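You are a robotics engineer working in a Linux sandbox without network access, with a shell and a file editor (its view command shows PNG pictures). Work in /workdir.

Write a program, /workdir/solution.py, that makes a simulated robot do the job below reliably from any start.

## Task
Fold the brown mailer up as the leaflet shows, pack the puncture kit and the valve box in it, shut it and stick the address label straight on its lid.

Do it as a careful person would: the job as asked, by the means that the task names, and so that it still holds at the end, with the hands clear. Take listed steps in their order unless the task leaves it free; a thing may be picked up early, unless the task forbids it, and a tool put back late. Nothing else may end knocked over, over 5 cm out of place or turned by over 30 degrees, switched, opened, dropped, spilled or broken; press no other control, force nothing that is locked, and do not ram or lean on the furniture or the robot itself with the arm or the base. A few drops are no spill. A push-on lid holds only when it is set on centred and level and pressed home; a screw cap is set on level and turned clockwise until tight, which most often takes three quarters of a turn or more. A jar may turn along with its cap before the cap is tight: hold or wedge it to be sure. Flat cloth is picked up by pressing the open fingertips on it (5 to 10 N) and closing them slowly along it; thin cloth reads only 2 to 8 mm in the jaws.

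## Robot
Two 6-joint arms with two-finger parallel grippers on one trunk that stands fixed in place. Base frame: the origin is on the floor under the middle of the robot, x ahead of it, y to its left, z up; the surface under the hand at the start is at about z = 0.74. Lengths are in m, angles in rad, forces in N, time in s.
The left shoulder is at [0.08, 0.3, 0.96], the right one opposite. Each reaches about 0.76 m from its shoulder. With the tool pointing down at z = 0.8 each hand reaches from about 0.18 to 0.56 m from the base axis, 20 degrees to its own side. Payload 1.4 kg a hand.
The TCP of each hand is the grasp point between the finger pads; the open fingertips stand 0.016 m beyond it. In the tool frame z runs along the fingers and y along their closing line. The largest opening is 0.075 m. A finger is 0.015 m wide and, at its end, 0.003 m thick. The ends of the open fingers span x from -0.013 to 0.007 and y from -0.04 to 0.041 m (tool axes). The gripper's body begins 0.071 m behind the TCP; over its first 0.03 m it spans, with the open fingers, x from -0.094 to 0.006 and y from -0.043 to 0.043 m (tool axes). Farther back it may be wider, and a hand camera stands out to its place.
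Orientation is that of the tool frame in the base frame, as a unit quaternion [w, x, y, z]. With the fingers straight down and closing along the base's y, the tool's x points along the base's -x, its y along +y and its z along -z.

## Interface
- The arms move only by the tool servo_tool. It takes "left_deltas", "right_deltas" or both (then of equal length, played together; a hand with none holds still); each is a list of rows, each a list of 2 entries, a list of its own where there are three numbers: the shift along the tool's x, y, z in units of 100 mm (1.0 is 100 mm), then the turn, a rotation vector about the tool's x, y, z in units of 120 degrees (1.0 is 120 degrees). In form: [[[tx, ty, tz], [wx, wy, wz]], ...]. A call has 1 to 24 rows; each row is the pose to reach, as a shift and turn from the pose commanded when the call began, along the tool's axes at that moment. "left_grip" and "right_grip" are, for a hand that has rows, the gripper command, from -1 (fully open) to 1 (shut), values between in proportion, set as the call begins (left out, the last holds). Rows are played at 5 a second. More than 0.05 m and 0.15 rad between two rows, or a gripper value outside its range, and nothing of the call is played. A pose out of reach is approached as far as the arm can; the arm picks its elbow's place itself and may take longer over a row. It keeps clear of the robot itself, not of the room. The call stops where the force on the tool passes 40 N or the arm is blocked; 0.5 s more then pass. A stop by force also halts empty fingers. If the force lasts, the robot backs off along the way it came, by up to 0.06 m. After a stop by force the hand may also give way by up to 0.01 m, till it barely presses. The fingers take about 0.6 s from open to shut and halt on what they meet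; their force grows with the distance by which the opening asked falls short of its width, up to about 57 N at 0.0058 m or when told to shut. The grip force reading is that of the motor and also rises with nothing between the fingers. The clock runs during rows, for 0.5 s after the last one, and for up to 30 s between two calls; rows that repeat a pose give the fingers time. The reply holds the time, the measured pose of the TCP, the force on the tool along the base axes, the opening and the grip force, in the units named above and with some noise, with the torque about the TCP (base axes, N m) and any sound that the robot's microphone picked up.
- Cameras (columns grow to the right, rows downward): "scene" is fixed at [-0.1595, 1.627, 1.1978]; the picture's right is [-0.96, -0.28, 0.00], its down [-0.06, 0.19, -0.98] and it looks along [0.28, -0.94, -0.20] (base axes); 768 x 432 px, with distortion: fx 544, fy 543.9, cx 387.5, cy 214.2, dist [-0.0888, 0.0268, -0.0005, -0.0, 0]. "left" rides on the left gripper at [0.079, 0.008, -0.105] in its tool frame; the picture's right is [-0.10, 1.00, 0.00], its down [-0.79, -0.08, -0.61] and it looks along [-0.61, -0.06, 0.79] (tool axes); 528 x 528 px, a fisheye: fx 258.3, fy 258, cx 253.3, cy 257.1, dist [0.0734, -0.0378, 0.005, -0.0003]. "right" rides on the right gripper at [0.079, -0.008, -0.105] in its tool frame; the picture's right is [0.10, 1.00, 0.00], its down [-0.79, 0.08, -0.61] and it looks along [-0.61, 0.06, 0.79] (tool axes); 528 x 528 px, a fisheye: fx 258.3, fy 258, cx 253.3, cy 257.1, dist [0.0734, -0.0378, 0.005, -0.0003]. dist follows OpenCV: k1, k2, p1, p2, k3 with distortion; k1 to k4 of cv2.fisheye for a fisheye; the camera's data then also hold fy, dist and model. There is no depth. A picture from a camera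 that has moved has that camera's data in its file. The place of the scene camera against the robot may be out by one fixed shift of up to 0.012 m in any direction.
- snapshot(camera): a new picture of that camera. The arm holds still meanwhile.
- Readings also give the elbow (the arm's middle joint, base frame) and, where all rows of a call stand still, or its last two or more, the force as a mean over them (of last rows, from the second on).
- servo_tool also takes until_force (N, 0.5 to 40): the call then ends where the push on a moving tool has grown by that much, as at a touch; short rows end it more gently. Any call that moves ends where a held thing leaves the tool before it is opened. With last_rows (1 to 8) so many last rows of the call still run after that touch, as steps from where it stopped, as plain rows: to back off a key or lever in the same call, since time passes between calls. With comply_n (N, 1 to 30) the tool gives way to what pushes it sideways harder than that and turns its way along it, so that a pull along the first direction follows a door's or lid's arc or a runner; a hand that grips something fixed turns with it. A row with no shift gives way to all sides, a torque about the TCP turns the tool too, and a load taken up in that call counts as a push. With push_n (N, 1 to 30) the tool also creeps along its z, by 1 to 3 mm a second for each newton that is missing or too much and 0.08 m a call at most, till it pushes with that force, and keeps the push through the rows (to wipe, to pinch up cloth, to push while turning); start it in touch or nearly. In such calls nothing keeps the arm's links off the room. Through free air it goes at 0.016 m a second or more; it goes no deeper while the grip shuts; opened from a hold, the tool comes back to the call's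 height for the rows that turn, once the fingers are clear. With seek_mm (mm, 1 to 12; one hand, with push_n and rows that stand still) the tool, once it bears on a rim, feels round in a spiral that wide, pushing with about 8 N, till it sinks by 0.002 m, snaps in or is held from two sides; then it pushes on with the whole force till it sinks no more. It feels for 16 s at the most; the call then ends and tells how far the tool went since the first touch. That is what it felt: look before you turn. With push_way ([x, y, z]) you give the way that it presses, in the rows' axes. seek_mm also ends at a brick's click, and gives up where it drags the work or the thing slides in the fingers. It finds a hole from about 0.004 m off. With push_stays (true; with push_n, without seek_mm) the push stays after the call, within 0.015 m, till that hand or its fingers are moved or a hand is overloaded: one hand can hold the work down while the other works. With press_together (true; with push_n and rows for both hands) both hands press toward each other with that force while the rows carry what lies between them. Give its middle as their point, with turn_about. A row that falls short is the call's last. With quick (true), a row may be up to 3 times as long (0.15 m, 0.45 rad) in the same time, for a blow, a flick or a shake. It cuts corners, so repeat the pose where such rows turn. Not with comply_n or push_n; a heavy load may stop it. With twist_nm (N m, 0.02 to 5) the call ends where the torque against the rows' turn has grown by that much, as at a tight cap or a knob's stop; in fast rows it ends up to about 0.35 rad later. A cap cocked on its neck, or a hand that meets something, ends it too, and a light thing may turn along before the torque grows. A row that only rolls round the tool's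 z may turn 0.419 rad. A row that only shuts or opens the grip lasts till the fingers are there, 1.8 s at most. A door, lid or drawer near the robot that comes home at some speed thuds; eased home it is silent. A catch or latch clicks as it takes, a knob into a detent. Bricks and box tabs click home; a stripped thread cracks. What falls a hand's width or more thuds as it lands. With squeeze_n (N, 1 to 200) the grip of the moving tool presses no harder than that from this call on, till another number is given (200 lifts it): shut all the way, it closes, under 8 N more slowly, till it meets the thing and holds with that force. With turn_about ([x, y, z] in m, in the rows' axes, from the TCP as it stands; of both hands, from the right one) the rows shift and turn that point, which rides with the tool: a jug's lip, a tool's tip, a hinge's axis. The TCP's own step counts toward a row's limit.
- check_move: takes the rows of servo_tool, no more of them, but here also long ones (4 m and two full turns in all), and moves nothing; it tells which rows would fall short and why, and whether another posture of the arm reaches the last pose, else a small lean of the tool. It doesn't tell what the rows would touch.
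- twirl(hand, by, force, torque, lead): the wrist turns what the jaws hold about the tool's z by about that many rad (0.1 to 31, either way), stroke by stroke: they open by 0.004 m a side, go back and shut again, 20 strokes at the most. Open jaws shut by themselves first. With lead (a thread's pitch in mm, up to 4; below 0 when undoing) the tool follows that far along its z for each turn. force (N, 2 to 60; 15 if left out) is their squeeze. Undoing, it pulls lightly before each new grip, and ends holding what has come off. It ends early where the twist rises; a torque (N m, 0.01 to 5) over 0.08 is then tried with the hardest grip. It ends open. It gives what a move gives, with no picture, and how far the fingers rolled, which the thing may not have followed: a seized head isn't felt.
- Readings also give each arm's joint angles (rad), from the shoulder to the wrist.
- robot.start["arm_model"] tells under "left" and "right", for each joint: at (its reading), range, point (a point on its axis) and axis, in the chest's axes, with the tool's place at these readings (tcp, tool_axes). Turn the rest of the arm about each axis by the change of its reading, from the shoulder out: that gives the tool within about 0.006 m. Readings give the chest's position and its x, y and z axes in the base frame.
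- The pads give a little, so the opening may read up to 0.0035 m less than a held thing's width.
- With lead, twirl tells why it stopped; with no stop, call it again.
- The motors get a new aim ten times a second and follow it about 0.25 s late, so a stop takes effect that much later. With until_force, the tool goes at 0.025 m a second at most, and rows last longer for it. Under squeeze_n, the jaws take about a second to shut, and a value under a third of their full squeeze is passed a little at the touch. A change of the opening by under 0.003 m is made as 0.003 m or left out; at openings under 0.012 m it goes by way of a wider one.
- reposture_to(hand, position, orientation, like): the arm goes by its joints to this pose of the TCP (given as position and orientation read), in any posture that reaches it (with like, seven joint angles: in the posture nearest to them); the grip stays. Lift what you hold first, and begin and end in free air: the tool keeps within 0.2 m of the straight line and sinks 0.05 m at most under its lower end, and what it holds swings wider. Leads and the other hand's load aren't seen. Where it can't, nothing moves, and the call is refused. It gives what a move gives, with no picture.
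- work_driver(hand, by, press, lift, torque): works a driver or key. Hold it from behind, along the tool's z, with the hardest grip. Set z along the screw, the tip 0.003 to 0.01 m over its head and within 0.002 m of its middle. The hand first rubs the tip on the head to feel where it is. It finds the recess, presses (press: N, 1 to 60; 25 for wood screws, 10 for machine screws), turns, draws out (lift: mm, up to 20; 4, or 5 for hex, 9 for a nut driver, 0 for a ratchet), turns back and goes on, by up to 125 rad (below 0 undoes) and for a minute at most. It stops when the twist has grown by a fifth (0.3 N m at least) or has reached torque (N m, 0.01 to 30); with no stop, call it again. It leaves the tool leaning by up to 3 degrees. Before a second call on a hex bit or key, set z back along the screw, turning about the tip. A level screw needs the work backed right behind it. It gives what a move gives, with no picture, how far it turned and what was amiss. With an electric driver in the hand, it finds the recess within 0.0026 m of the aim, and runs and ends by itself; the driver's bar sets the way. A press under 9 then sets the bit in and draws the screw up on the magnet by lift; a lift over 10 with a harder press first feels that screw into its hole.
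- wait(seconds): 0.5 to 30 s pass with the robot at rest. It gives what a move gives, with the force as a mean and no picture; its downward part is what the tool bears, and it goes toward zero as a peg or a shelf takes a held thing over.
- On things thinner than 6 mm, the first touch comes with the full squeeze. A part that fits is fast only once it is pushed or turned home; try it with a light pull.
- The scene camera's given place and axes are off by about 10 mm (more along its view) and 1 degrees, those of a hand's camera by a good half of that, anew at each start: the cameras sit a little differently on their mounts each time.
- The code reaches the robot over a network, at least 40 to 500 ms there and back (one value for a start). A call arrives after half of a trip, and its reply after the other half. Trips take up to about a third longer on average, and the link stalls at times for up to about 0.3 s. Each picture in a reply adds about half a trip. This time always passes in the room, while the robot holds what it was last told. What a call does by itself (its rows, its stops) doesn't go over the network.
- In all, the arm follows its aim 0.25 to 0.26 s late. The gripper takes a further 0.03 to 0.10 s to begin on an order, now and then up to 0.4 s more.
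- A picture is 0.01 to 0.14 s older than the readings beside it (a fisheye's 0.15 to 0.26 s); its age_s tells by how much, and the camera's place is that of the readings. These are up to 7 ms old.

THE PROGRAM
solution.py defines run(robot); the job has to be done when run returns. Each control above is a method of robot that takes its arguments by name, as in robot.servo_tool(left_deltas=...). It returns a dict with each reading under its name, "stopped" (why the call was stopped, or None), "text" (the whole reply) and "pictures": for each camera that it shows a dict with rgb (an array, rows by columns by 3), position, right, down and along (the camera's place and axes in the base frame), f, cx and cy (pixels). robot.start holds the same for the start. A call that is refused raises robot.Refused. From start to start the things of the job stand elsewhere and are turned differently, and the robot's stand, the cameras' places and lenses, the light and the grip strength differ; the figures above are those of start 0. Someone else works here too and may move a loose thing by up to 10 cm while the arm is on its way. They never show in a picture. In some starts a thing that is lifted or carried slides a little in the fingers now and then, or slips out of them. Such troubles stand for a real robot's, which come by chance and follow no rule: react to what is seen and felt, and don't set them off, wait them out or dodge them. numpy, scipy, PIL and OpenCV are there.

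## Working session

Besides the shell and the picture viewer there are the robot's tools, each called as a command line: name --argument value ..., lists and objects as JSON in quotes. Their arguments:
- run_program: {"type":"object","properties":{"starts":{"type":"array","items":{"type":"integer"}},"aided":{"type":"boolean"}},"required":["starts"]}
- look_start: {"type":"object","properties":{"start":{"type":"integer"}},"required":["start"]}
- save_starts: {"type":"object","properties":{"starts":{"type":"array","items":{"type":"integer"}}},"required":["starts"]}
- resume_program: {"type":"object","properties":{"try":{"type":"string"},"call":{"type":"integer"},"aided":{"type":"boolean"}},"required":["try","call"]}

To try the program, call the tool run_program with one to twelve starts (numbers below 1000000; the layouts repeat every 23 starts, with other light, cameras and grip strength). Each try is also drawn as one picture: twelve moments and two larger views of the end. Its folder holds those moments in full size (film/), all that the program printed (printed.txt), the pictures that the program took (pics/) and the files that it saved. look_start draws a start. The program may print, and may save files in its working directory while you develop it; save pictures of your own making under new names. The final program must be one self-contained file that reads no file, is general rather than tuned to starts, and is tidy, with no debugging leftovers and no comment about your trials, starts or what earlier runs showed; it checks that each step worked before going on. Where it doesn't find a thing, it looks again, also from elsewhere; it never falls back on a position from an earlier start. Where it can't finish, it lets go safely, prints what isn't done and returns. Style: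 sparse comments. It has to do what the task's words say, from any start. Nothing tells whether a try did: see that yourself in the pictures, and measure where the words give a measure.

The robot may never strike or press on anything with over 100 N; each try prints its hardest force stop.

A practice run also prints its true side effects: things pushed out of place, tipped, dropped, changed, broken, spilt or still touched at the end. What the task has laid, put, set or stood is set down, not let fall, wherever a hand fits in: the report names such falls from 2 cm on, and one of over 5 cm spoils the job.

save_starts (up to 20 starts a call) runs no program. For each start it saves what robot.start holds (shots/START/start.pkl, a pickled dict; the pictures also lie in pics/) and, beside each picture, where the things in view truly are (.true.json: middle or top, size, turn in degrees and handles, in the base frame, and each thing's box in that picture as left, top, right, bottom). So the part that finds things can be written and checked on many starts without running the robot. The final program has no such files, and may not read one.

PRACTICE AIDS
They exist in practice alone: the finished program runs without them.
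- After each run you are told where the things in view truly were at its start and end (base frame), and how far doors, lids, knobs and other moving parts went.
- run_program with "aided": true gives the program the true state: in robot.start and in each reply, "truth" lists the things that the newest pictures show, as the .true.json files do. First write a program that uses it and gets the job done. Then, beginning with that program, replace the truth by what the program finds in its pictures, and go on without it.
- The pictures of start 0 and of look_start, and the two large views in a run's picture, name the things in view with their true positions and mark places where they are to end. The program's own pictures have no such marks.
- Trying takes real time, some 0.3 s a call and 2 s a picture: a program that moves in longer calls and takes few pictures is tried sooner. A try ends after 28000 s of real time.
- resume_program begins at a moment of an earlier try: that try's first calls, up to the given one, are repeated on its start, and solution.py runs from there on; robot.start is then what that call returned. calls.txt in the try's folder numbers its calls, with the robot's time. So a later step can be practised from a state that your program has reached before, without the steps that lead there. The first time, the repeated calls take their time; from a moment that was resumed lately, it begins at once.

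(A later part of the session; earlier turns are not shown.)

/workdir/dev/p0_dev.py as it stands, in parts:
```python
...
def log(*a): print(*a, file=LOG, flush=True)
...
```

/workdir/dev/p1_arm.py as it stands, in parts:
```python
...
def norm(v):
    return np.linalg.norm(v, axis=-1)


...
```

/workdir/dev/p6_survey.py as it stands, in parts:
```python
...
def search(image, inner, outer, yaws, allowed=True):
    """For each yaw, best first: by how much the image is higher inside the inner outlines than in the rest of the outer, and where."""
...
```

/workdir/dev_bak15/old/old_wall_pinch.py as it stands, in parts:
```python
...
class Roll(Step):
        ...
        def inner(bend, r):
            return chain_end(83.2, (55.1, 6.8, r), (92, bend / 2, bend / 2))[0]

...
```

```bash
cd /workdir/dev; cat > /workdir/tmp/t34.py <<'EOF'
import re,glob,sys,numpy as np
pol=lambda a:np.array([np.cos(np.radians(a)),np.sin(np.radians(a))])
LEAN=[42]*6+[38,24,14,7,2,0]
rows=[]
for d in sorted(glob.glob('/workdir/runs/08[024]_start*')):
    ang={}; cur=None; seen=set()
    for l in open(d+'/log.txt'):
        for k,v in re.findall(r'(\w+)=(-?[\d.]+)\b',l): ang[k]=float(v)
        m=re.match(r'PLAN Roll inner(_.) \S+ (\w)\w+ (\[.*?\])',l)
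        if m:
            cur=dict(end=m[1],arm=m[2],way=m[3],n=0,out=[]) if m[1] not in seen else None; seen.add(m[1]); continue
        if cur is None: continue
        m=re.match(r'\d+ (\w) \[(.*?)\] e \[(.*?)\] F .* g ([\d.]+)/',l)
        if not m: continue
        p,e,g=np.array(m[2].split(),float),np.array(m[3].split(),float),float(m[4])
        if m[1]!=cur['arm']:
            cur['hold']=p[2]; 
            if p[2]>50 and p[2]<70 and 'snapped' in cur: cur['lifted']=1
            elif 'lifted' in cur: cur['go']=1
            continue
        if abs(p[0])>205 and p[2]<20: cur['snapped']=1
        if 'go' in cur:
            k=cur['n']; cur['n']+=1; s=1 if cur['end']=='_r' else -1
            sl=np.cumsum([ang.get(n+cur['end'],0) for n in('outer','top','inner')])
            edge=np.array([83.2,1.5])+pol(sl)@[55.1,6.8,53.5]
            f=np.array([s*p[0],p[2]])+g/2*pol(180-LEAN[k])
            cur['out'].append(((edge-f)@pol(sl[-1]),(f-edge)@pol(sl[-1]-90),e[2]))
            if k==11:
                o=np.array(cur['out']); rows.append(o)
                print(d[-11:],cur['end'],cur['way'].ljust(14),' '.join('%3.0f'%v for v in o[:,0]),'| off',' '.join('%3.0f'%v for v in o[4:9,1]),'| top %d inner %d'%(ang['top'+cur['end']],ang['inner'+cur['end']]))
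                cur=None
r=np.array(rows); np.set_printoptions(precision=1,suppress=True,linewidth=200)
print('overlap med',np.median(r[...,0],0)); print('overlap p5',np.percentile(r[...,0],5,axis=0)); print('off med',np.median(r[...,1],0)); print('ez med',np.median(r[...,2],0))
EOF
python3 /workdir/tmp/t34.py
```

```text
/080_start0 _r [1, 5, 40]       4   6  10   9   8  10   7   8   5  13  13  13 | off   4   2   2   5   6 | top 98 inner 61
/080_start0 _l [-1, -15, 40]    5   8  12  12  12  12  12  13  14  14  13  11 | off   7   6   4   5   5 | top 98 inner 60
/080_start1 _r [1, -15, 20]     7   9  13  14  13  14  14  16  19  16  15  15 | off   5   5   7   9  10 | top 98 inner 60
/080_start1 _l [-1, -5, 30]     8  11  15  15  13  13  12  13  15  15  14  13 | off   4   4   3   6   7 | top 99 inner 59
080_start13 _r [1, -15, 30]     6   8  12  11   9  10   8   8  14  11  10   9 | off   2   1   3   5  10 | top 73 inner 96
080_start14 _r [1, -15, 20]     7  10  14  15  12  13  12  14  17  15  15  14 | off   4   4   4   6   9 | top 98 inner 60
080_start14 _l [-1, -5, 30]     7  10  12  13  11  12  10  11  14  13  13  13 | off   4   3   2   4   5 | top 98 inner 61
080_start15 _r [1, -15, 20]     8  12  15  15  12  13  11  13  15  13  13  13 | off   5   4   4   5   7 | top 98 inner 61
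080_start15 _l [-1, 5, 30]      8  13  17  17  15  13  13  13  14  12  12  12 | off   6   5   4   5   5 | top 99 inner 58
080_start16 _r [1, -15, 30]     6   9  12  12  11  11   8   9  14  15  14  13 | off   2   2   3   6  10 | top 97 inner 61
080_start16 _l [-1, 5, 30]      6   9  12  13  12  14  13  14  16  14  13  12 | off   5   3   4   5   8 | top 98 inner 60
080_start17 _r [1, -15, 30]     6   9  13  13  10  12  10  12  16  15  14  13 | off   7   4   5   6   7 | top 97 inner 61
080_start17 _l [-1, 5, 30]      6   9  13  13  11  12  11  12  15  13  13  13 | off   7   5   3   4   5 | top 98 inner 60
080_start18 _r [1, 5, 30]       5   8  12  11  10  13  11  13  16  15  14  13 | off   6   4   4   6   8 | top 97 inner 62
080_start18 _l [-1, 5, 40]      5   7  10  11  10  11   9   9  13  14  14  14 | off   5   3   4   4   7 | top 98 inner 60
/080_start4 _r [1, -15, 30]     5   8  12  12  10  11  10  10  13  16  16  15 | off   6   4   3   4   7 | top 98 inner 61
/080_start4 _l [-1, -5, 30]     8  12  15  16  15  14  13  13  14  13  13  13 | off   6   4   2   3   4 | top 98 inner 61
082_start23 _r [1, -5, 40]      5   7  11  11  10  13  12  14  13  15  13  13 | off   7   7   7   8   9 | top 97 inner 62
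082_start23 _l [-1, 5, 30]      7   9  13  15  13  14  14  15  17  15  14  14 | off   6   5   4   4   4 | top 98 inner 61
082_start25 _r [1, 5, 40]       7   7   9  15  15  13  12  15  14  16  14  14 | off   3   3   6   9  10 | top 96 inner 63
082_start25 _l [-1, 5, 30]      5   8  11  14  12  14  14  15  17  14  14  13 | off   6   5   4   5   5 | top 98 inner 60
082_start26 _r [1, -15, 30]     5   9  12  13  10  12  10  11  15  14  12  11 | off   2   2   3   5   8 | top 97 inner 62
082_start26 _l [-1, 5, 30]      7   8  13  13  12  14  13  13  16  15  13  13 | off   6   4   4   5   7 | top 99 inner 59
082_start27 _r [1, -15, 20]     8  11  14  14  11  12  10  10  14  13  13  13 | off   4   1   2   3   5 | top 97 inner 62
082_start27 _l [-1, -5, 30]     5   7  10  12  11  12  11  12  15  14  13  12 | off   3   2   2   3   4 | top 97 inner 62
082_start30 _r [1, -5, 40]      8   9  12  16  16  14  12  14  12  13  12  11 | off   5   4   5   8   9 | top 97 inner 62
082_start30 _l [-1, -5, 30]     7  10  13  14  11  13  12  12  15  15  14  13 | off   6   3   4   5   8 | top 98 inner 61
082_start31 _r [1, -15, 20]     7  10  13  13  10  13  12  14  16  14  14  14 | off   5   3   4   6   7 | top 97 inner 62
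082_start31 _l [-1, 5, 30]      6   9  11  13  12  13  13  14  17  16  16  14 | off   6   4   4   6   6 | top 98 inner 60
082_start32 _r [1, -5, 30]      5   9  13  13  11  11   9  10  12  14  14  14 | off   7   4   4   6   8 | top 98 inner 62
082_start32 _l [-1, 5, 30]      6   9  12  14  14  14  15  17  18  17  16  15 | off   7   6   6   8   7 | top 98 inner 59
082_start35 _r [1, -15, 30]     7   9  13  12  10  13  13  15  17  15  14  13 | off   4   5   5   6   9 | top 97 inner 62
082_start35 _l [-1, 5, 30]      7  10  13  13  11  12  11  12  16  16  16  14 | off   5   4   4   6   8 | top 97 inner 62
082_start36 _r [1, -15, 30]     5   8  10  10   8   8   7   7   9  14  15  15 | off   6   3   3   4   7 | top 98 inner 61
082_start36 _l [-1, 5, 30]      7   9  13  14  12  12  12  13  17  15  15  14 | off   6   6   6   7   6 | top 98 inner 61
082_start39 _r [1, -15, 30]     6   8  10  10  10  11   8   8  11  15  14  14 | off   2   1   2   3   8 | top 98 inner 61
082_start39 _l [-1, 5, 30]      7   9  11  12  10  14  12  12  15  15  14  12 | off   3   2   1   3   7 | top 98 inner 61
082_start42 _r [1, -5, 30]      5   5   9   9   8  11   7   7  10  16  14  14 | off   2   2   2   4   7 | top 97 inner 62
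082_start42 _l [-1, -5, 30]     6  10  13  14  13  15  15  16  18  15  13  13 | off   6   5   5   4   6 | top 98 inner 59
084_start24 _r [1, -5, 40]      5   6   9   9   8   8  13  17  12  12  12  15 | off   7   6  10  12  13 | top 50 inner 106
084_start28 _r [1, -15, 20]     7  10  14  13  10  11   8   8  11  12  13  13 | off   3   1   0   2   5 | top 97 inner 62
084_start28 _l [-1, -5, 30]     6   8  11  14  12  13  11  12  14  13  13  13 | off   4   2   2   2   4 | top 98 inner 61
084_start29 _r [1, -5, 30]      4   7  12  11   9   3  34  40  43  54  57  60 | off   7   1 -62 -63 -56 | top 56 inner 0
084_start33 _r [1, -15, 20]     6   8  14  13  10  11   8   8  11  16  15  15 | off   3   1   1   4   7 | top 97 inner 62
084_start33 _l [-1, 5, 30]      8  11  15  14  12  12  12  14  16  13  14  14 | off   7   5   5   6   6 | top 98 inner 60
084_start34 _r [1, -15, 20]     7  11  15  15  12  12  12  13  16  14  14  13 | off   6   6   7   8   9 | top 98 inner 61
084_start34 _l [-1, 5, 30]      5   8  10  12  11  14  14  16  18  16  15  14 | off   4   4   5   7   8 | top 98 inner 59
084_start36 _r [1, -15, 30]     6   8  12  12  11  12  10  12  15  14  14  13 | off   7   4   5   7   8 | top 98 inner 61
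084_start36 _l [-1, 5, 30]      7  10  13  14  13  13  12  14  17  16  15  15 | off   7   5   5   7   7 | top 99 inner 59
084_start37 _r [1, -15, 20]     7  11  14  15  13  14  12  12  15  15  14  14 | off   4   2   3   4   7 | top 98 inner 62
084_start37 _l [-1, -5, 30]     5   9  13  14  13  12  13  15  17  14  14  14 | off   8   6   6   7   6 | top 99 inner 58
084_start38 _r [1, -15, 20]     7  10  15  15  12  13  12  13  16  13  11  11 | off   5   4   5   7   8 | top 98 inner 61
084_start38 _l [-1, 5, 30]      7  12  16  16  14  13  14  16  17  15  15  14 | off   6   6   7   8   7 | top 98 inner 59
084_start40 _r [1, -15, 20]     7  10  15  15  12  15  14  17  17  12  11  11 | off   6   7   7   8   7 | top 97 inner 62
084_start40 _l [-1, -5, 30]     7  11  14  15  13  12  12  13  16  16  13  13 | off   7   5   5   6   6 | top 98 inner 60
084_start41 _r [1, -15, 20]     7  10  13  14  11  12  10  11  15  14  13  13 | off   4   3   2   4   6 | top 97 inner 62
084_start41 _l [-1, 5, 30]      6   8  12  14  13  14  13  14  17  15  13  14 | off   7   4   4   5   5 | top 98 inner 60
084_start46 _r [1, -15, 40]     7   9  12  12  11  13  11  13  15  15  13  13 | off   6   4   5   7   9 | top 98 inner 61
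084_start46 _l [-1, 5, 30]      6   8  13  14  13  13  13  14  16  15  14  13 | off   7   4   4   4   3 | top 98 inner 61
084_start48 _r [1, 5, 40]       8   8  10  16  15  14  11  13  11  15  12  12 | off   1   1   4   8   9 | top 98 inner 61
084_start48 _l [-1, 5, 30]      6   9  13  14  13  12  12  13  16  16  14  13 | off   5   4   5   6   6 | top 98 inner 60
overlap med [ 6.4  8.8 12.5 13.4 11.5 12.5 12.  13.  15.2 14.6 13.7 13.3]
overlap p5 [ 4.7  6.9  9.7 10.3  8.  10.3  7.6  7.9 10.9 12.2 11.5 11. ]
off med [10.5  8.2  5.2  5.2  5.5  3.8  4.   5.4  7.   6.7  5.1  2.8]
ez med [ 0.  -0.9  1.5 -0.2  1.2 -1.3 -2.2 -3.2 -3.7 -2.3 -1.   0.9]
```

```bash
cd /workdir/dev; awk '/^PLAN Roll/{n++} n==2{print} /^MARK/{if(n==2) exit}' ../runs/084_start29/log.txt | grep -v "route" | cut -c1-200 | sed -n 8,36p; awk '/^MARK m26 /{f=1} f{print}' ../runs/084_start48/log.txt | grep -v "route" | grep "lid=\|PLAN\|SEEN\|tuck=\|wing" | cut -c1-220 | head -50
```

```text
503 l [-25.3 -74.1  68.4] e [-0.3  0.3  1.4] F [ 0. -1. -0.] g 36.3/0  
504 l [-24.9 -65.2  28.3] e [0.1 1.3 0.5] F [-0. -2.  0.] g 36.3/0  
505 l [-24.  -62.5  29.3] e [1.  4.  1.5] F [ 1. -2.  1.] g 2.5/25  mailer=(390, 108, 742, -99, 0) front=79
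506 l [-23.4 -58.9  30.3] e [1.6 4.2 2.1] F [ 2. -2.  4.] g 2.5/25  mailer=(389, 108, 742, -99, 0) front=86
507 r [162.4  -1.3  76.1] e [ 0.9 -1.5 -1.6] F [0. 1. 2.] g 27.0/0  mailer=(389, 108, 741, -99, 0)
508 snap right 
  fit 0.70 [188] off [-3. 11.] 2.3 {'outer_r': (50, 47), 'top_r': (0, 31), 'inner_r': (29, 0)}
509 r [161.7  -1.4  75.3] e [ 0.3 -1.6 -2.3] F [-2.  2. -1.] g 27.0/0  
510 r [160.8   1.   79. ] e [-0.6  0.8  1.3] F [ 0. -0. -1.] g 27.0/0  
511 r [154.4   2.   80.7] e [-1.2  1.8  1.8] F [ 2. -1.  0.] g 27.0/0  
512 l [-24.3 -60.7  30.1] e [0.7 2.4 2. ] F [ 1. -2.  0.] g 2.5/25  mailer=(388, 108, 742, -99, 0)
513 r [148.    1.6  81.1] e [0.2 1.4 0.5] F [ 1. -1.  1.] g 27.0/0  
514 l [-22.2 -58.9  31.8] e [2.8 4.2 3.6] F [ 1. -0. 12.] g 2.8/25  
515 r [119.4   1.2  91.1] e [-3.9  1.1  4.8] F [ 2. -1.  1.] g 50.2/0  inner_r=2 top_r=34 outer_r=65
516 r [91.  -1.2 83.6] e [-2.8 -1.4  2.1] F [ 3. -2.  0.] g 66.0/0  top_r=32 outer_r=59
517 r [63.8 -0.2 86.2] e [-12.5  -0.3  14.9] F [ 3. -3.  6.] g 68.8/0 w[1.4 2.8 1.3] mailer=(388, 108, 741, -99, 0) top_r=33 outer_r=83 front_ear_r=89 back_ear_r=89
518 r [52.6  2.6 80.4] e [-15.8   2.4  18. ] F [ 3. -2.  7.] g 65.7/0 w[1.4 3.6 1.1] inner_r=1 top_r=38 outer_r=90 front_ear_r=90 back_ear_r=90
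519 r [49.7  3.3 72.1] e [-13.9   3.1  25.8] F [ 5. -5. 14.] g 57.3/0 w[1.9 2.5 1.1] top_r=60
520 r [49.1  3.8 67.8] e [-18.2   3.6  39.5] F [ 2. -7. 17.] g 50.5/23 w[2.2 3.5 1.3] mailer=(388, 109, 741, -99, 0) inner_r=-3 top_r=71
521 r [74.8  2.8 54.9] e [ 3.8  2.6 33. ] F [ 2. -5. 16.] g 36.6/10 w[ 2.4 -2.6  2.1] inner_r=5 top_r=107.0 front_ear_r=86 outer_r=51 back_ear_r=88
522 r [101.5  -0.6  22.8] e [26.9 -0.8  4.3] F [ 2. -2.  7.] g 25.1/13 w[ 0.1 -6.8  1.1] mailer=(388, 109, 742, -99, 0) inner_r=3 front_ear_r=72 outer_r=0 front=87 top_r=129.1
523 r [101.7  -2.3  21. ] e [26.7 -2.5  7. ] F [ 4. -1.  5.] g 27.9/3 w[-0.2 -6.7  1.1] mailer=(388, 110, 742, -99, 0) inner_r=4 front_ear_r=74 top_r=130.3
524 r [103.2  -2.   21.1] e [28.2 -2.2  7.1] F [ 3. -2.  9.] g 25.4/15 w[-0.1 -7.   1.1] inner_r=-2 front_ear_r=72 top_r=133.6
525 r [103.8  -1.2  21.4] e [26.8 -1.4  4.4] F [-0. -0.  4.] g 25.1/14 w[ 0.1 -6.6  0.9] front_ear_r=71
526 r [108.   -1.3  22.6] e [31.  -1.5  5.6] F [ 1. -2.  5.] g 19.2/27 w[ 0.3 -7.6  0.5] inner_r=-7 front_ear_r=63 top_r=133.0
527 r [109.2  -0.5  23.1] e [30.2 -0.7  6.1] F [-1. -1.  6.] g 18.3/25 w[ 0.5 -7.5  0.3] front_ear_r=62 top_r=131.9
528 r [105.   -0.8  23.6] e [26.  -1.   6.6] F [-1. -1.  5.] g 20.5/18 w[ 0.  -6.3  0.5] mailer=(387, 111, 742, -98, 0) inner_r=-6 front_ear_r=66 outer_r=-1 top_r=134.5 outer_l=1
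529 r [104.4  -0.   24.9] e [25.4 -0.2  7.9] F [-1. -2.  9.] g 20.1/16 w[ 0.4 -6.2  0.5] mailer=(387, 111, 741, -98, 0) outer_r=0 top_r=134.1
530 r [104.    1.2  26.5] e [25.   1.  13.5] F [ 2. -4. 19.] g 20.1/15 w[ 0.7 -6.   0.4] 
PLAN Shut lid 19.5 right [-1, 0, 40] seat [-82.  41.  60.] (90, 20, -30)
776 r [ -6.4  62.2 194.8] e [-1.8  1.4 -1.1] F [-2.  3.  1.] g 46.5/0  tuck=52 lid=2 back=90
777 r [ -7.3  41.5 184.6] e [-2.7  1.8 -0.2] F [-3.  2.  3.] g 46.5/0  tuck=64 lid=8 back=91
778 r [ -8.   31.4 172.8] e [-3.4  1.2  0.7] F [-2.  2.  4.] g 46.5/1  tuck=82 lid=11
779 r [ -7.7  28.8 160.4] e [-3.1  2.1  0.6] F [-0. -1.  6.] g 46.5/1  tuck=102 lid=13
780 r [ -6.9  29.9 145. ] e [-2.3  2.2 -4. ] F [-2.  0.  3.] g 46.5/1  tuck=123 lid=10
781 r [ -6.3  35.6 140.8] e [-1.7  7.9 -8.2] F [-1. -0.  5.] g 32.7/1 w[1.4 0.3 0.2] mailer=(422, 52, 741, -121, 0) tuck=141 lid=7
782 r [ -6.3  32.7 138.8] e [-1.7 10.1 -5.1] F [-1.  3.  4.] g 32.9/3 w[ 1.7  0.2 -0.2] lid=10
783 r [ -6.7  18.9 132.9] e [-2.1 10.5 -3. ] F [-1.  3.  4.] g 32.9/3 w[ 1.5  0.3 -0.4] lid=20
784 r [ -6.5   6.4 124.5] e [-1.9 10.8 -1.3] F [-3.  3.  2.] g 32.9/3 w[ 1.8  0.1 -0.7] tuck=140 lid=30
785 r [ -6.2  -4.3 114.3] e [-1.6 10.9  0.7] F [-2.  2.  2.] g 32.9/3 w[ 1.3  0.6 -1. ] lid=40
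786 r [ -6.2 -14.2 101.5] e [-1.6  9.6  1.9] F [-0.  1.  2.] g 32.9/3 w[ 1.1  0.2 -0.9] lid=50
787 r [ -5.5 -21.7  86.2] e [-0.9  8.2  1.7] F [-1.  2.  2.] g 32.9/3  lid=62
788 r [ -4.8 -25.7  70.5] e [-0.2  7.6  2. ] F [-1.  2.  3.] g 33.1/3  tuck=139 lid=73
789 r [ -5.7 -32.   71.1] e [-1.1  6.  -1.2] F [-0.  0.  1.] g 39.1/3  tuck=128 lid=75
790 r [ -4.1 -39.5  68.1] e [ 0.5  4.2 -4. ] F [1. 0. 0.] g 49.0/0  tuck=97 lid=81
791 r [ -4.6 -42.4  69.3] e [ 0.   7.  -2.6] F [2. 0. 3.] g 58.2/0 w[ 1.3 -0.1 -0.8] tuck=95 lid=84
792 r [ -5.9 -43.9  62.7] e [-1.3 11.3  2.2] F [ 2.  0. 12.] g 68.3/0 w[ 1.9  0.3 -1.2] tuck=89 front=89 lid=91
794 r [ -5.8 -47.   62.4] e [-1.2  8.2  2. ] F [ 2.  0. 12.] g 75.0/0 w[ 1.6  0.5 -0.9] tuck=88 lid=92
795 r [ 32.7 -54.1 105.2] e [-1.3  1.1 -1.2] F [-2.  0. -0.] g 75.0/0  tuck=95 lid=84
796 r [418.   65.9 229.9] e [-1.5  0.5 -0.1] F [-2.  0. -1.] g 75.0/0  lid=83
  SEEN 0.98 [ 417.9   56.9 -119.7] {'lid': 84, 'tuck': 90} off [-4.1  4.9] 1.3 {'tuck': (90, 95), 'top_r': (90, 93), 'inner_r': (90, 87)} clicks 4
PLAN Dab lid 25.3 left (90, 15, 0) seat 
808 l [ -0.4 -40.8  55.6] e [-0.4 -1.6 -4. ] F [-0. -0. 11.] g 69.7/0  tuck=88 lid=91
810 l [ -0.  -39.2  65.8] e [-0.   0.  -2.8] F [-0.  0. -0.] g 69.7/0  tuck=93 lid=86
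  SEEN 0.98 [ 417.    58.2 -119.8] {'lid': 87} off [-5.   6.2] 1.2 {'tuck': (89, 93), 'top_r': (90, 93), 'inner_r': (90, 87)} clicks 4
PLAN Label label 17.7 right ['[-1, 0, 30]', 22, 45] seat [ 1.  8. 62.] (30, 40, -15)
839 r [ 11.9 -34.5  79.3] e [-0.9  0.6  6.3] F [ 0. -0.  3.] g 1.2/3  mailer=(421, 52, 741, -121, 0) label=(425, 33, 810, -118, 1) lid=90 tuck=90
845 l [ 4.2  8.2 61.7] e [ 2.7  0.  -0. ] F [ 1. -3. 10.] g 0.0/41 w[ 0.5 -1.3 -0.4] kit=(405, 30, 751, 150, 0) label=(425, 34, 808, -118, 2) lid=91 tuck=88
  SEEN 0.79 [ 416.    58.5 -119.8] {} off [-5.   6.5] 1.2 {'lid': (88, 91), 'top_r': (90, 92), 'inner_r': (90, 87)} clicks 4
PLAN Dab label 23.9 left (90, 30, 0) seat 
863 l [12.1 54.1 66.7] e [-0.  -1.1 -3.3] F [-1. -1. -1.] g 43.7/0  label=(421, 35, 805, -118, 6) lid=83 tuck=96
864 l [12.8 45.9 61.4] e [-0.1  2.6  0.4] F [ 1. -1. 10.] g 43.7/0  label=(421, 36, 797, -118, 2) lid=91 tuck=88
865 l [12.8 42.6 68.7] e [-0.1 -0.8 -1.3] F [-1.  2. -0.] g 43.7/0  label=(421, 35, 805, -118, 7) lid=82 tuck=96
866 l [14.  27.6 60.7] e [ 0.2  3.3 -0.3] F [-0.  0. 12.] g 43.7/0  label=(420, 36, 797, -118, 2) lid=91 tuck=88
867 l [13.8 23.6 69.1] e [ 0.1 -0.8 -0.9] F [-0.  0. -2.] g 43.7/0  label=(421, 35, 805, -119, 7) lid=82 tuck=96
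868 l [14.7  9.  60.3] e [ 0.1  4.6 -0.7] F [ 0. -1.  9.] g 43.7/0  label=(420, 36, 797, -119, 2) lid=91 tuck=88
869 l [14.7  1.5 65.5] e [ 0.1 -2.9 -4.5] F [-1. -0. -2.] g 43.7/0  label=(420, 36, 798, -119, 1) lid=90 tuck=89
870 l [ 14.6 -14.4  59.4] e [-0.8  0.2 -1.6] F [1. 0. 9.] g 43.7/0  label=(419, 36, 796, -119, 2) lid=91 tuck=88
871 l [ 14.7 -15.9  65.4] e [-0.7 -1.3 -4.6] F [-0. -0. -2.] g 43.7/0  label=(420, 36, 800, -119, 2) lid=87 tuck=93
872 l [ 15.9 -32.7  58.7] e [-0.3  0.8 -2.3] F [-1.  1. 10.] g 43.7/0  label=(419, 36, 796, -119, 2) tuck=88 lid=91
874 l [ 16.2 -35.6  68. ] e [ 0. -2. -2.] F [-1.  0.  0.] g 43.7/0  label=(420, 36, 801, -119, 3) tuck=94 lid=86
  SEEN 0.87 [ 414.7   57.8 -119.9] {} off [-4.3  5.8] 1.1 {'tuck': (89, 94), 'top_r': (90, 92), 'inner_r': (90, 87)} clicks 4
```

```bash
cd /workdir/dev; cat > /workdir/tmp/t35.py <<'EOF'
import re,glob
for d in sorted(glob.glob('/workdir/runs/08[024]_start*')):
    ang={}; cur=None; out=[]; mx=0; seq=[]
    for l in open(d+'/log.txt'):
        for k,v in re.findall(r'(\w+)=(-?[\d.]+)\b',l): ang[k]=float(v)
        m=re.match(r'PLAN (\w+) (\S+)',l)
        if m:
            cur=m[1]+' '+m[2]
            if m[1]=='Shut': out.append('wings %d %d tuck0 %d'%(ang['wing_r'],ang['wing_l'],ang['tuck'])); mx=0
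            seq=[]
        if cur and cur.split()[0] in('Shut','Dab','Label'):
            mx=max(mx,ang.get('tuck',0))
            if 'lid=' in l: seq.append(int(ang['lid']))
            if l.startswith('  SEEN'):
                s=re.search(r"'lid': \((\d+), ",l)
                out.append('%s%s ->%d/%d%s'%(cur[:1]+cur.split()[1][:2],(' max%d'%mx if cur[0]=='S' else ' min%d'%min(seq) if seq else ''),ang['lid'],ang['tuck'],'(seen %s)'%s[1] if s else '')); cur=None
    if out: print(d[-11:],' | '.join(out))
EOF
python3 /workdir/tmp/t35.py
```

```text
/080_start0 wings 92 98 tuck0 52 | Sli max130 ->91/88(seen 85) | Dli min91 ->91/88(seen 87) | Lla ->91/88(seen 87) | Dla min42 ->46/76 | wings 92 98 tuck0 76 | Sli max97 ->58/61 | wings 92 98 tuck0 61 | Sli max131 ->91/88(seen 87)
/080_start1 wings 98 94 tuck0 52 | Sli max138 ->88/91(seen 86) | Dli min89 ->89/91 | Lla min91 ->91/88(seen 87) | Dla ->91/88(seen 87)
080_start14 wings 93 96 tuck0 50 | Sli max135 ->90/90(seen 85) | Dli min91 ->91/88(seen 87) | Lla ->91/88(seen 85) | Dla ->91/88(seen 86)
080_start15 wings 93 100 tuck0 52 | Sli max117 ->91/88(seen 85) | Dli min92 ->92/88(seen 88) | Lla min91 ->91/88(seen 85) | Dla min92 ->92/88(seen 87)
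080_start16 wings 93 98 tuck0 50 | Sli max146 ->75/99 | Dli min77 ->81/97 | Lla min90 ->91/89(seen 88)
080_start17 wings 93 95 tuck0 51 | Sli max132 ->91/88(seen 84) | Dli min91 ->91/88(seen 85) | Lla ->91/88(seen 85) | Dla ->91/88(seen 87)
080_start18 wings 91 98 tuck0 51 | Sli max144 ->82/96 | Dli min87 ->87/93 | Lla min91 ->91/88(seen 84) | Dla ->91/88(seen 86)
/080_start4 wings 92 97 tuck0 51 | Sli max132 ->91/88(seen 86) | Dli min91 ->91/88(seen 86) | Lla ->91/88(seen 85) | Dla ->91/88(seen 87)
082_start23 wings 95 99 tuck0 51 | Sli max136 ->89/90(seen 86) | Dli min90 ->90/90 | Lla min89 ->91/89(seen 88) | Dla ->91/88(seen 87)
082_start25 wings 96 97 tuck0 50 | Sli max144 ->82/96 | Dli min85 ->85/94 | Lla min88 ->91/88(seen 88) | Dla ->91/89(seen 88)
082_start26 wings 94 92 tuck0 51 | Sli max144 ->78/98 | Dli min83 ->83/95 | Lla min87 ->91/89(seen 87) | Dla ->91/89(seen 88)
082_start27 wings 90 94 tuck0 50 | Sli max133 ->91/88(seen 86) | Dli min92 ->92/88(seen 87) | Lla min91 ->91/88(seen 87) | Dla ->91/88(seen 86)
082_start30 wings 99 97 tuck0 50 | Sli max117 ->91/88(seen 85) | Dli min91 ->91/88(seen 85) | Lla min91 ->91/88(seen 85) | Dla ->91/88(seen 85)
082_start31 wings 94 98 tuck0 51 | Sli max136 ->90/90(seen 85) | Dli min90 ->90/89(seen 86) | Lla min91 ->91/88(seen 84) | Dla ->91/88(seen 87)
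082_start32 wings 95 99 tuck0 52 | Sli max131 ->91/88(seen 88) | Dli min91 ->91/88(seen 89) | Lla min91 ->91/88(seen 88) | Dla min92 ->92/88(seen 89)
082_start35 wings 95 92 tuck0 50 | Sli max136 ->90/90(seen 86) | Dli min90 ->90/90 | Lla min91 ->91/89(seen 86) | Dla ->91/89(seen 88)
082_start39 wings 94 96 tuck0 52 | Sli max139 ->79/97 | Dli min84 ->84/95 | Lla min91 ->91/88(seen 87) | Dla ->91/88(seen 87)
082_start42 wings 94 100 tuck0 51 | Sli max117 ->91/88(seen 86) | Dli min92 ->92/88(seen 87) | Lla min91 ->91/88(seen 88) | Dla ->91/88(seen 86)
084_start28 wings 94 95 tuck0 51 | Sli max136 ->89/90(seen 84) | Dli min90 ->90/90(seen 87) | Lla min91 ->91/88(seen 86) | Dla ->91/88(seen 82)
084_start33 wings 92 95 tuck0 52 | Sli max132 ->91/88(seen 86) | Dli min91 ->91/88(seen 87) | Lla min91 ->91/88(seen 86) | Dla ->91/88(seen 88)
084_start34 wings 96 100 tuck0 50 | Sli max117 ->91/88(seen 86) | Dli min91 ->91/88(seen 88) | Lla ->91/88(seen 86) | Dla ->92/88(seen 85)
084_start36 wings 97 96 tuck0 51 | Sli max130 ->91/88(seen 85) | Dli min91 ->91/88(seen 88) | Lla min91 ->91/88(seen 85) | Dla ->91/88(seen 86)
084_start37 wings 94 99 tuck0 52 | Sli max140 ->84/95 | Dli min88 ->88/91 | Lla min89 ->91/89(seen 87) | Dla ->91/89(seen 88)
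084_start38 wings 95 100 tuck0 50 | Sli max117 ->91/88(seen 85) | Dli min92 ->92/88(seen 88) | Lla min91 ->91/88(seen 88) | Lla ->91/88(seen 88) | Lla ->91/88(seen 87) | Dla min92 ->92/88(seen 87)
084_start40 wings 94 96 tuck0 50 | Sli max140 ->84/95 | Dli min87 ->87/93 | Lla min89 ->91/88(seen 84) | Dla ->91/88(seen 88)
084_start41 wings 94 94 tuck0 52 | Sli max137 ->88/91 | Dli min89 ->89/90 | Lla min90 ->91/88(seen 87) | Dla ->91/88(seen 87)
084_start46 wings 93 99 tuck0 51 | Sli max117 ->91/88(seen 85) | Dli min92 ->92/88(seen 88) | Lla min91 ->91/88(seen 86) | Dla ->91/88
084_start48 wings 96 95 tuck0 51 | Sli max141 ->83/95 | Dli min86 ->86/93 | Lla min90 ->91/88(seen 88) | Dla min82 ->86/94
```

```bash
cd /workdir/dev; cat > /workdir/tmp/t36.py <<'EOF'
import re,glob,numpy as np
pol=lambda a:np.array([np.cos(np.radians(a)),np.sin(np.radians(a))])
for d in sorted(glob.glob('/workdir/runs/08[024]_start*')):
    ang={}; cur=None
    for l in open(d+'/log.txt'):
        for k,v in re.findall(r'(\w+)=(-?[\d.]+)\b',l): ang[k]=float(v)
        m=re.match(r'PLAN Shut lid \S+ (\w)\w+ (\[.*?\])',l)
        if m: cur=[m[1],m[2]]; rows=[]; continue
        m=re.match(r'\d+ (\w) \[(.*?)\] e \[(.*?)\] F .* g ([\d.]+)/',l)
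        if cur and m and m[1]==cur[0]:
            p,e,g=np.array(m[2].split(),float),np.array(m[3].split(),float),float(m[4])
            crease=np.array([-61.5,56.5])+119.7*pol(90-ang['lid'])
            rows.append((g,ang['lid'],ang['tuck'],np.linalg.norm(np.array([-p[1],p[2]])-crease),e[1],e[2]))
            if g>66 and ang['lid']>80:
                k=[i for i,r in enumerate(rows) if 30<r[0]<36]
                if k: print(d[-11:],cur[0],cur[1].ljust(14),' '.join('%d/%d(%d)'%(rows[i][1],rows[i][2],rows[i][3]) for i in (k[0]-2,k[0]-1,k[0],k[2],k[4],k[-1],k[-1]+1,k[-1]+2)),'e',rows[k[0]-1][4:],rows[k[3]][4:])
                cur=None
EOF
python3 /workdir/tmp/t36.py
```

```text
/080_start0 r [-1, 25, 40]   10/100(18) 12/118(27) 10/129(31) 21/129(31) 42/129(29) 76/127(27) 75/112(23) 80/98(16) e (np.float64(2.3), np.float64(-2.9)) (np.float64(4.3), np.float64(1.8))
/080_start0 l [1, -25, 40]   62/86(16) 63/93(21) 63/97(24) 67/82(18) 73/82(17) 81/81(17) 80/76(15) 82/76(11) e (np.float64(-7.9), np.float64(-4.8)) (np.float64(-9.6), np.float64(-6.7))
/080_start0 l [1, 0, 40]     58/114(18) 59/126(25) 56/131(28) 72/105(20) 77/100(18) 82/98(18) 82/96(14) 84/95(8) e (np.float64(5.5), np.float64(2.4)) (np.float64(-8.6), np.float64(-8.9))
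/080_start1 r [-1, 25, 40]   13/106(16) 11/123(28) 8/136(34) 20/138(33) 40/137(32) 73/135(29) 76/119(23) 80/98(17) e (np.float64(-0.1), np.float64(-1.9)) (np.float64(8.0), np.float64(1.3))
080_start14 l [1, 25, 40]    13/99(13) 11/118(27) 9/134(32) 22/134(31) 42/134(32) 74/130(29) 76/113(23) 81/97(15) e (np.float64(2.1), np.float64(-0.7)) (np.float64(9.2), np.float64(1.1))
080_start15 r [-1, 25, 30]   14/117(23) 14/117(25) 24/117(25) 47/117(23) 72/102(17) 77/101(16) 77/99(20) 78/98(20) e (np.float64(-1.9), np.float64(5.5)) (np.float64(-4.6), np.float64(0.8))
080_start16 l [1, -25, 40]   14/106(13) 8/127(35) 0/144(44) 3/146(49) 23/146(47) 68/146(43) 72/138(35) 71/127(31) e (np.float64(1.0), np.float64(-5.3)) (np.float64(17.5), np.float64(-9.8))
080_start17 l [1, 0, 40]     12/101(14) 11/118(26) 9/132(30) 20/132(30) 41/132(30) 75/129(28) 75/112(22) 80/98(15) e (np.float64(-0.0), np.float64(-0.6)) (np.float64(6.7), np.float64(2.4))
080_start18 r [-1, 25, 40]   12/104(19) 8/125(38) 3/144(42) 6/143(43) 28/142(39) 72/140(32) 75/125(25) 82/97(15) e (np.float64(1.5), np.float64(-8.3)) (np.float64(12.0), np.float64(-5.6))
/080_start4 r [-1, 0, 40]    12/103(18) 15/118(23) 10/132(30) 22/132(29) 44/131(28) 78/129(26) 76/114(23) 82/96(15) e (np.float64(-0.1), np.float64(-0.7)) (np.float64(5.3), np.float64(2.9))
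082_start23 r [-1, 25, 40]   12/106(18) 13/121(27) 8/136(35) 19/136(35) 40/136(33) 73/134(30) 74/119(25) 80/98(16) e (np.float64(0.9), np.float64(-2.3)) (np.float64(8.8), np.float64(0.9))
082_start25 r [-1, 0, 40]    14/105(14) 5/126(40) 1/143(46) 16/144(45) 35/144(44) 68/144(40) 71/138(32) 81/101(18) e (np.float64(5.9), np.float64(-8.0)) (np.float64(16.4), np.float64(-5.2))
082_start26 l [1, -25, 40]   13/109(14) 10/128(31) 3/144(42) 15/144(43) 36/144(42) 69/144(40) 73/138(33) 75/122(26) e (np.float64(1.9), np.float64(-4.5)) (np.float64(17.0), np.float64(-4.3))
082_start27 r [-1, 0, 40]    13/98(14) 13/118(28) 10/133(32) 22/133(31) 44/132(30) 76/130(27) 81/97(17) 84/95(14) e (np.float64(-0.6), np.float64(-2.6)) (np.float64(6.6), np.float64(1.9))
082_start30 l [1, 0, 40]     13/101(12) 16/117(20) 17/117(20) 28/117(22) 42/108(18) 82/107(19) 80/98(19) 83/96(17) e (np.float64(-0.2), np.float64(2.0)) (np.float64(-9.1), np.float64(3.9))
082_start31 l [1, 25, 40]    13/103(15) 9/121(32) 7/136(34) 19/136(34) 40/135(33) 73/133(32) 75/121(25) 80/98(17) e (np.float64(2.0), np.float64(-3.3)) (np.float64(10.5), np.float64(1.8))
082_start32 r [-1, 25, 40]   12/105(17) 14/119(24) 10/129(27) 22/130(29) 43/130(28) 78/128(25) 77/115(22) 81/97(16) e (np.float64(2.1), np.float64(-0.7)) (np.float64(3.8), np.float64(2.5))
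082_start35 l [1, 25, 40]    14/102(14) 13/119(27) 11/135(32) 22/136(32) 42/135(32) 73/134(30) 76/117(23) 81/97(15) e (np.float64(-0.3), np.float64(-2.2)) (np.float64(6.9), np.float64(0.6))
082_start39 l [1, -25, 40]   11/108(15) 10/124(27) 7/139(33) 19/139(35) 39/139(35) 73/138(34) 78/129(27) 81/104(20) e (np.float64(2.1), np.float64(-2.3)) (np.float64(9.8), np.float64(-0.8))
082_start42 l [1, 0, 40]     26/117(25) 37/117(25) 50/117(21) 61/117(22) 78/117(23) 78/117(23) 80/98(18) 82/96(13) e (np.float64(-3.0), np.float64(1.6)) (np.float64(-5.6), np.float64(-3.8))
084_start28 l [1, 25, 40]    13/103(18) 11/119(30) 9/136(34) 21/136(33) 41/136(33) 74/134(30) 74/118(25) 82/97(15) e (np.float64(-0.0), np.float64(-3.0)) (np.float64(8.8), np.float64(0.4))
084_start33 r [-1, 0, 40]    11/103(16) 14/118(22) 9/131(30) 21/132(31) 42/132(30) 77/129(27) 76/113(23) 81/97(16) e (np.float64(2.3), np.float64(1.5)) (np.float64(5.0), np.float64(2.0))
084_start34 r [-1, 0, 40]    13/104(12) 16/117(18) 19/117(18) 33/117(19) 56/109(17) 82/99(16) 83/96(18) 86/93(15) e (np.float64(1.2), np.float64(4.2)) (np.float64(-9.8), np.float64(1.9))
084_start36 l [1, 25, 40]    14/100(12) 17/117(20) 13/129(27) 24/129(27) 44/129(26) 78/127(22) 78/112(19) 81/97(14) e (np.float64(-1.3), np.float64(1.8)) (np.float64(1.8), np.float64(3.7))
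084_start37 l [1, -25, 40]   12/104(17) 10/122(31) 6/140(37) 18/139(36) 38/139(35) 70/137(31) 74/119(24) 79/98(16) e (np.float64(-0.1), np.float64(-4.4)) (np.float64(10.5), np.float64(-0.3))
084_start38 r [-1, 25, 30]   24/117(28) 38/117(24) 53/105(18) 64/104(19) 77/104(18) 77/104(18) 77/98(20) 80/98(18) e (np.float64(-3.0), np.float64(1.8)) (np.float64(-7.7), np.float64(-3.4))
084_start40 l [1, 25, 40]    12/102(15) 10/121(31) 7/140(35) 19/139(35) 40/138(34) 72/137(31) 74/120(25) 81/97(16) e (np.float64(1.2), np.float64(-4.1)) (np.float64(10.5), np.float64(0.6))
084_start41 r [-1, 0, 40]    12/104(16) 9/120(30) 8/136(34) 20/136(34) 40/136(34) 74/134(30) 75/118(25) 82/97(16) e (np.float64(0.6), np.float64(-2.9)) (np.float64(9.3), np.float64(-0.2))Traceback (most recent call last):
  File "/workdir/tmp/t36.py", line 16, in <module>
    if k: print(d[-11:],cur[0],cur[1].ljust(14),' '.join('%d/%d(%d)'%(rows[i][1],rows[i][2],rows[i][3]) for i in (k[0]-2,k[0]-1,k[0],k[2],k[4],k[-1],k[-1]+1,k[-1]+2)),'e',rows[k[0]-1][4:],rows[k[3]][4:])
                                                                                                                                          ~^^^
IndexError: list index out of range
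```

```bash
cd /workdir/dev; wc -l *.py; grep -n "^class \|^def \|    def " p5_steps.py
```

```text
    24 dry.py
    32 e15.py
    38 e16.py
    17 e17.py
    28 e18.py
    14 e19.py
    30 e20.py
    16 final_main.py
    22 fitarm.py
    53 fitcol.py
    45 geo.py
    23 lay.py
    22 meas.py
    48 off.py
    53 p0_dev.py
   381 p1_arm.py
   510 p2_eyes.py
   248 p3_room.py
   240 p4_plan.py
   843 p5_steps.py
   135 p6_survey.py
   435 p7_job.py
    15 pics.py
    18 show.py
    66 vis0.py
    27 vt.py
    36 vw.py
    58 x_common.py
  3477 total
5:class Side:
8:    def __init__(self, out, flip, along, pitch):
11:    def key(self, u, z, lean, gap=0, push=(0, 0), finger=1):
19:def sides(out, alongs, pitches=(-20, -10, 0, 10, 20, 30)):
23:def slack(key):
27:def with_parts(name):
31:class Press(Hold):
34:    def __init__(self, states, points, force, height=CARD, tilts=TILTS):
40:    def take(self, job, arm, seat):
45:    def release(self, job, arm, seat):
49:class Pinch(Hold):
52:    def __init__(self, states, name, points, force=0, wall=None, angle=0, squeeze=22):
62:    def stood(self, state, angle):
65:    def at(self, way, state, off=0, gap=CARD, press=0, lift=0):
71:    def grip(self, job, arm, way):
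78:    def take(self, job, arm, way):
87:    def release(self, job, arm, way):
94:    def do(self, job, arm, way, seat):
100:def handle(states, force=0):
105:def on_side_wall(states):
109:class Slide:
116:    def __init__(self, room, state, poses):
140:    def keys(arm, point, lean, poses):
145:    def do(self, job):
156:        def both(rows, lift, press, drag, speed):
168:class Carry:
171:    def __init__(self, room, state, poses):
180:    def do(self, job):
190:class Prise(Step):
196:    def __init__(self, state, angle):
204:    def path(self, way):
216:    def do(self, job, arm, way, seat):
227:def finger_skin():
237:def spring_back(angle):
241:def strain(ease):
245:def easiest_paths(ease, turning):
262:class Fold(Step):
265:    def __init__(self, state, name, touched, routes, seats, press, gap=0.0, dwell=6):
278:    def holder(self, seats, press):
281:    def bent(self, state, angle):
284:    def leading(self, state, lead):
287:    def touch(self, shape, point, normal):
309:    def follow(self, marks):
333:    def sweep(self, keys, merit, states):
346:    def candidates(self, room, arm, pose):
360:    def do(self, job, arm, way, seat):
375:class Front(Fold):
378:    def __init__(self, state, angle):
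382:    def leading(self, state, lead):
387:class Tilt(Fold):
391:    def __init__(self, state, angle):
396:    def bent(self, state, angle):
400:class Flatten(Step):
404:    def __init__(self, state):
414:    def do(self, job, arm, way, seat):
420:class Back(Fold):
423:    def __init__(self, state, angle):
431:class Ear(Fold):
435:    def __init__(self, state, name, angle):
442:    def bent(self, state, angle):
445:    def leading(self, state, lead):
449:class Wing(Fold):
453:    def __init__(self, state, name, angle):
457:    def holder(self, seats, press):
461:class Roll(Step):
469:    def __init__(self, state, end):
482:    def under(self, way):
494:    def at(self, way, outer, top, inner, lean, gap, force, off=0):
502:    def do(self, job, arm, way, seat):
537:class Seat(Step):
540:    def __init__(self, state, end):
548:    def at(self, R, z, force=0):
551:    def do(self, job, arm, way, seat):
560:class Move(Step):
566:    def __init__(self, state, name, block, spots, height, grips):
576:    def spot(state, x, y, yaw, cost=0):
579:    def key(self, way, centre, R, gap, push=0):
583:    def at_start(self, way, lift=0):
586:    def at_end(self, way, lift=0, wider=0, push=0):
590:    def frames(self, pose):
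594:    def best(self, room, pose, least=-1):
597:    def sight(self, job, view, within=0.03):
609:    def in_hand(self, job, arm, way, gripped):
619:    def check_grip(self, arm, way):
623:    def reach(self, job, arm, way):
638:    def do(self, job, arm, way, seat):
658:class Pack(Move):
662:    def __init__(self, state, name, block, x):
667:class Crease(Pinch):
671:    def __init__(self, state, angle):
682:    def do(self, job, arm, way, seat):
693:class Shut(Step):
701:    def __init__(self, state):
712:    def lean(self, lid):
715:    def on_tuck(self, way, lid, tuck, off=0):
722:    def wedge(self, way, lid):
726:    def on_lid(self, way, lid, lean, gap, force):
729:    def tuck_in(self, job, arm, way):
744:    def do(self, job, arm, way, seat):
753:class Dab(Step):
757:    def __init__(self, state, name, points, force, gap):
763:    def at(self, R, point, lift, force=0):
766:    def do(self, job, arm, way, seat):
776:class Label(Step):
780:    def __init__(self, state, label):
784:    def at_feeder(self, way, u, z, gap=0):
789:    def at_lid(self, way, slope, lift=0, back=0, gap=0):
796:    def best(self, room, pose, least=-1):
803:    def sight(self, job, arm):
811:    def peel(self, job, arm, way):
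826:    def lay(self, job, arm, way):
834:    def perform(self, job, arm, way, seat):
```

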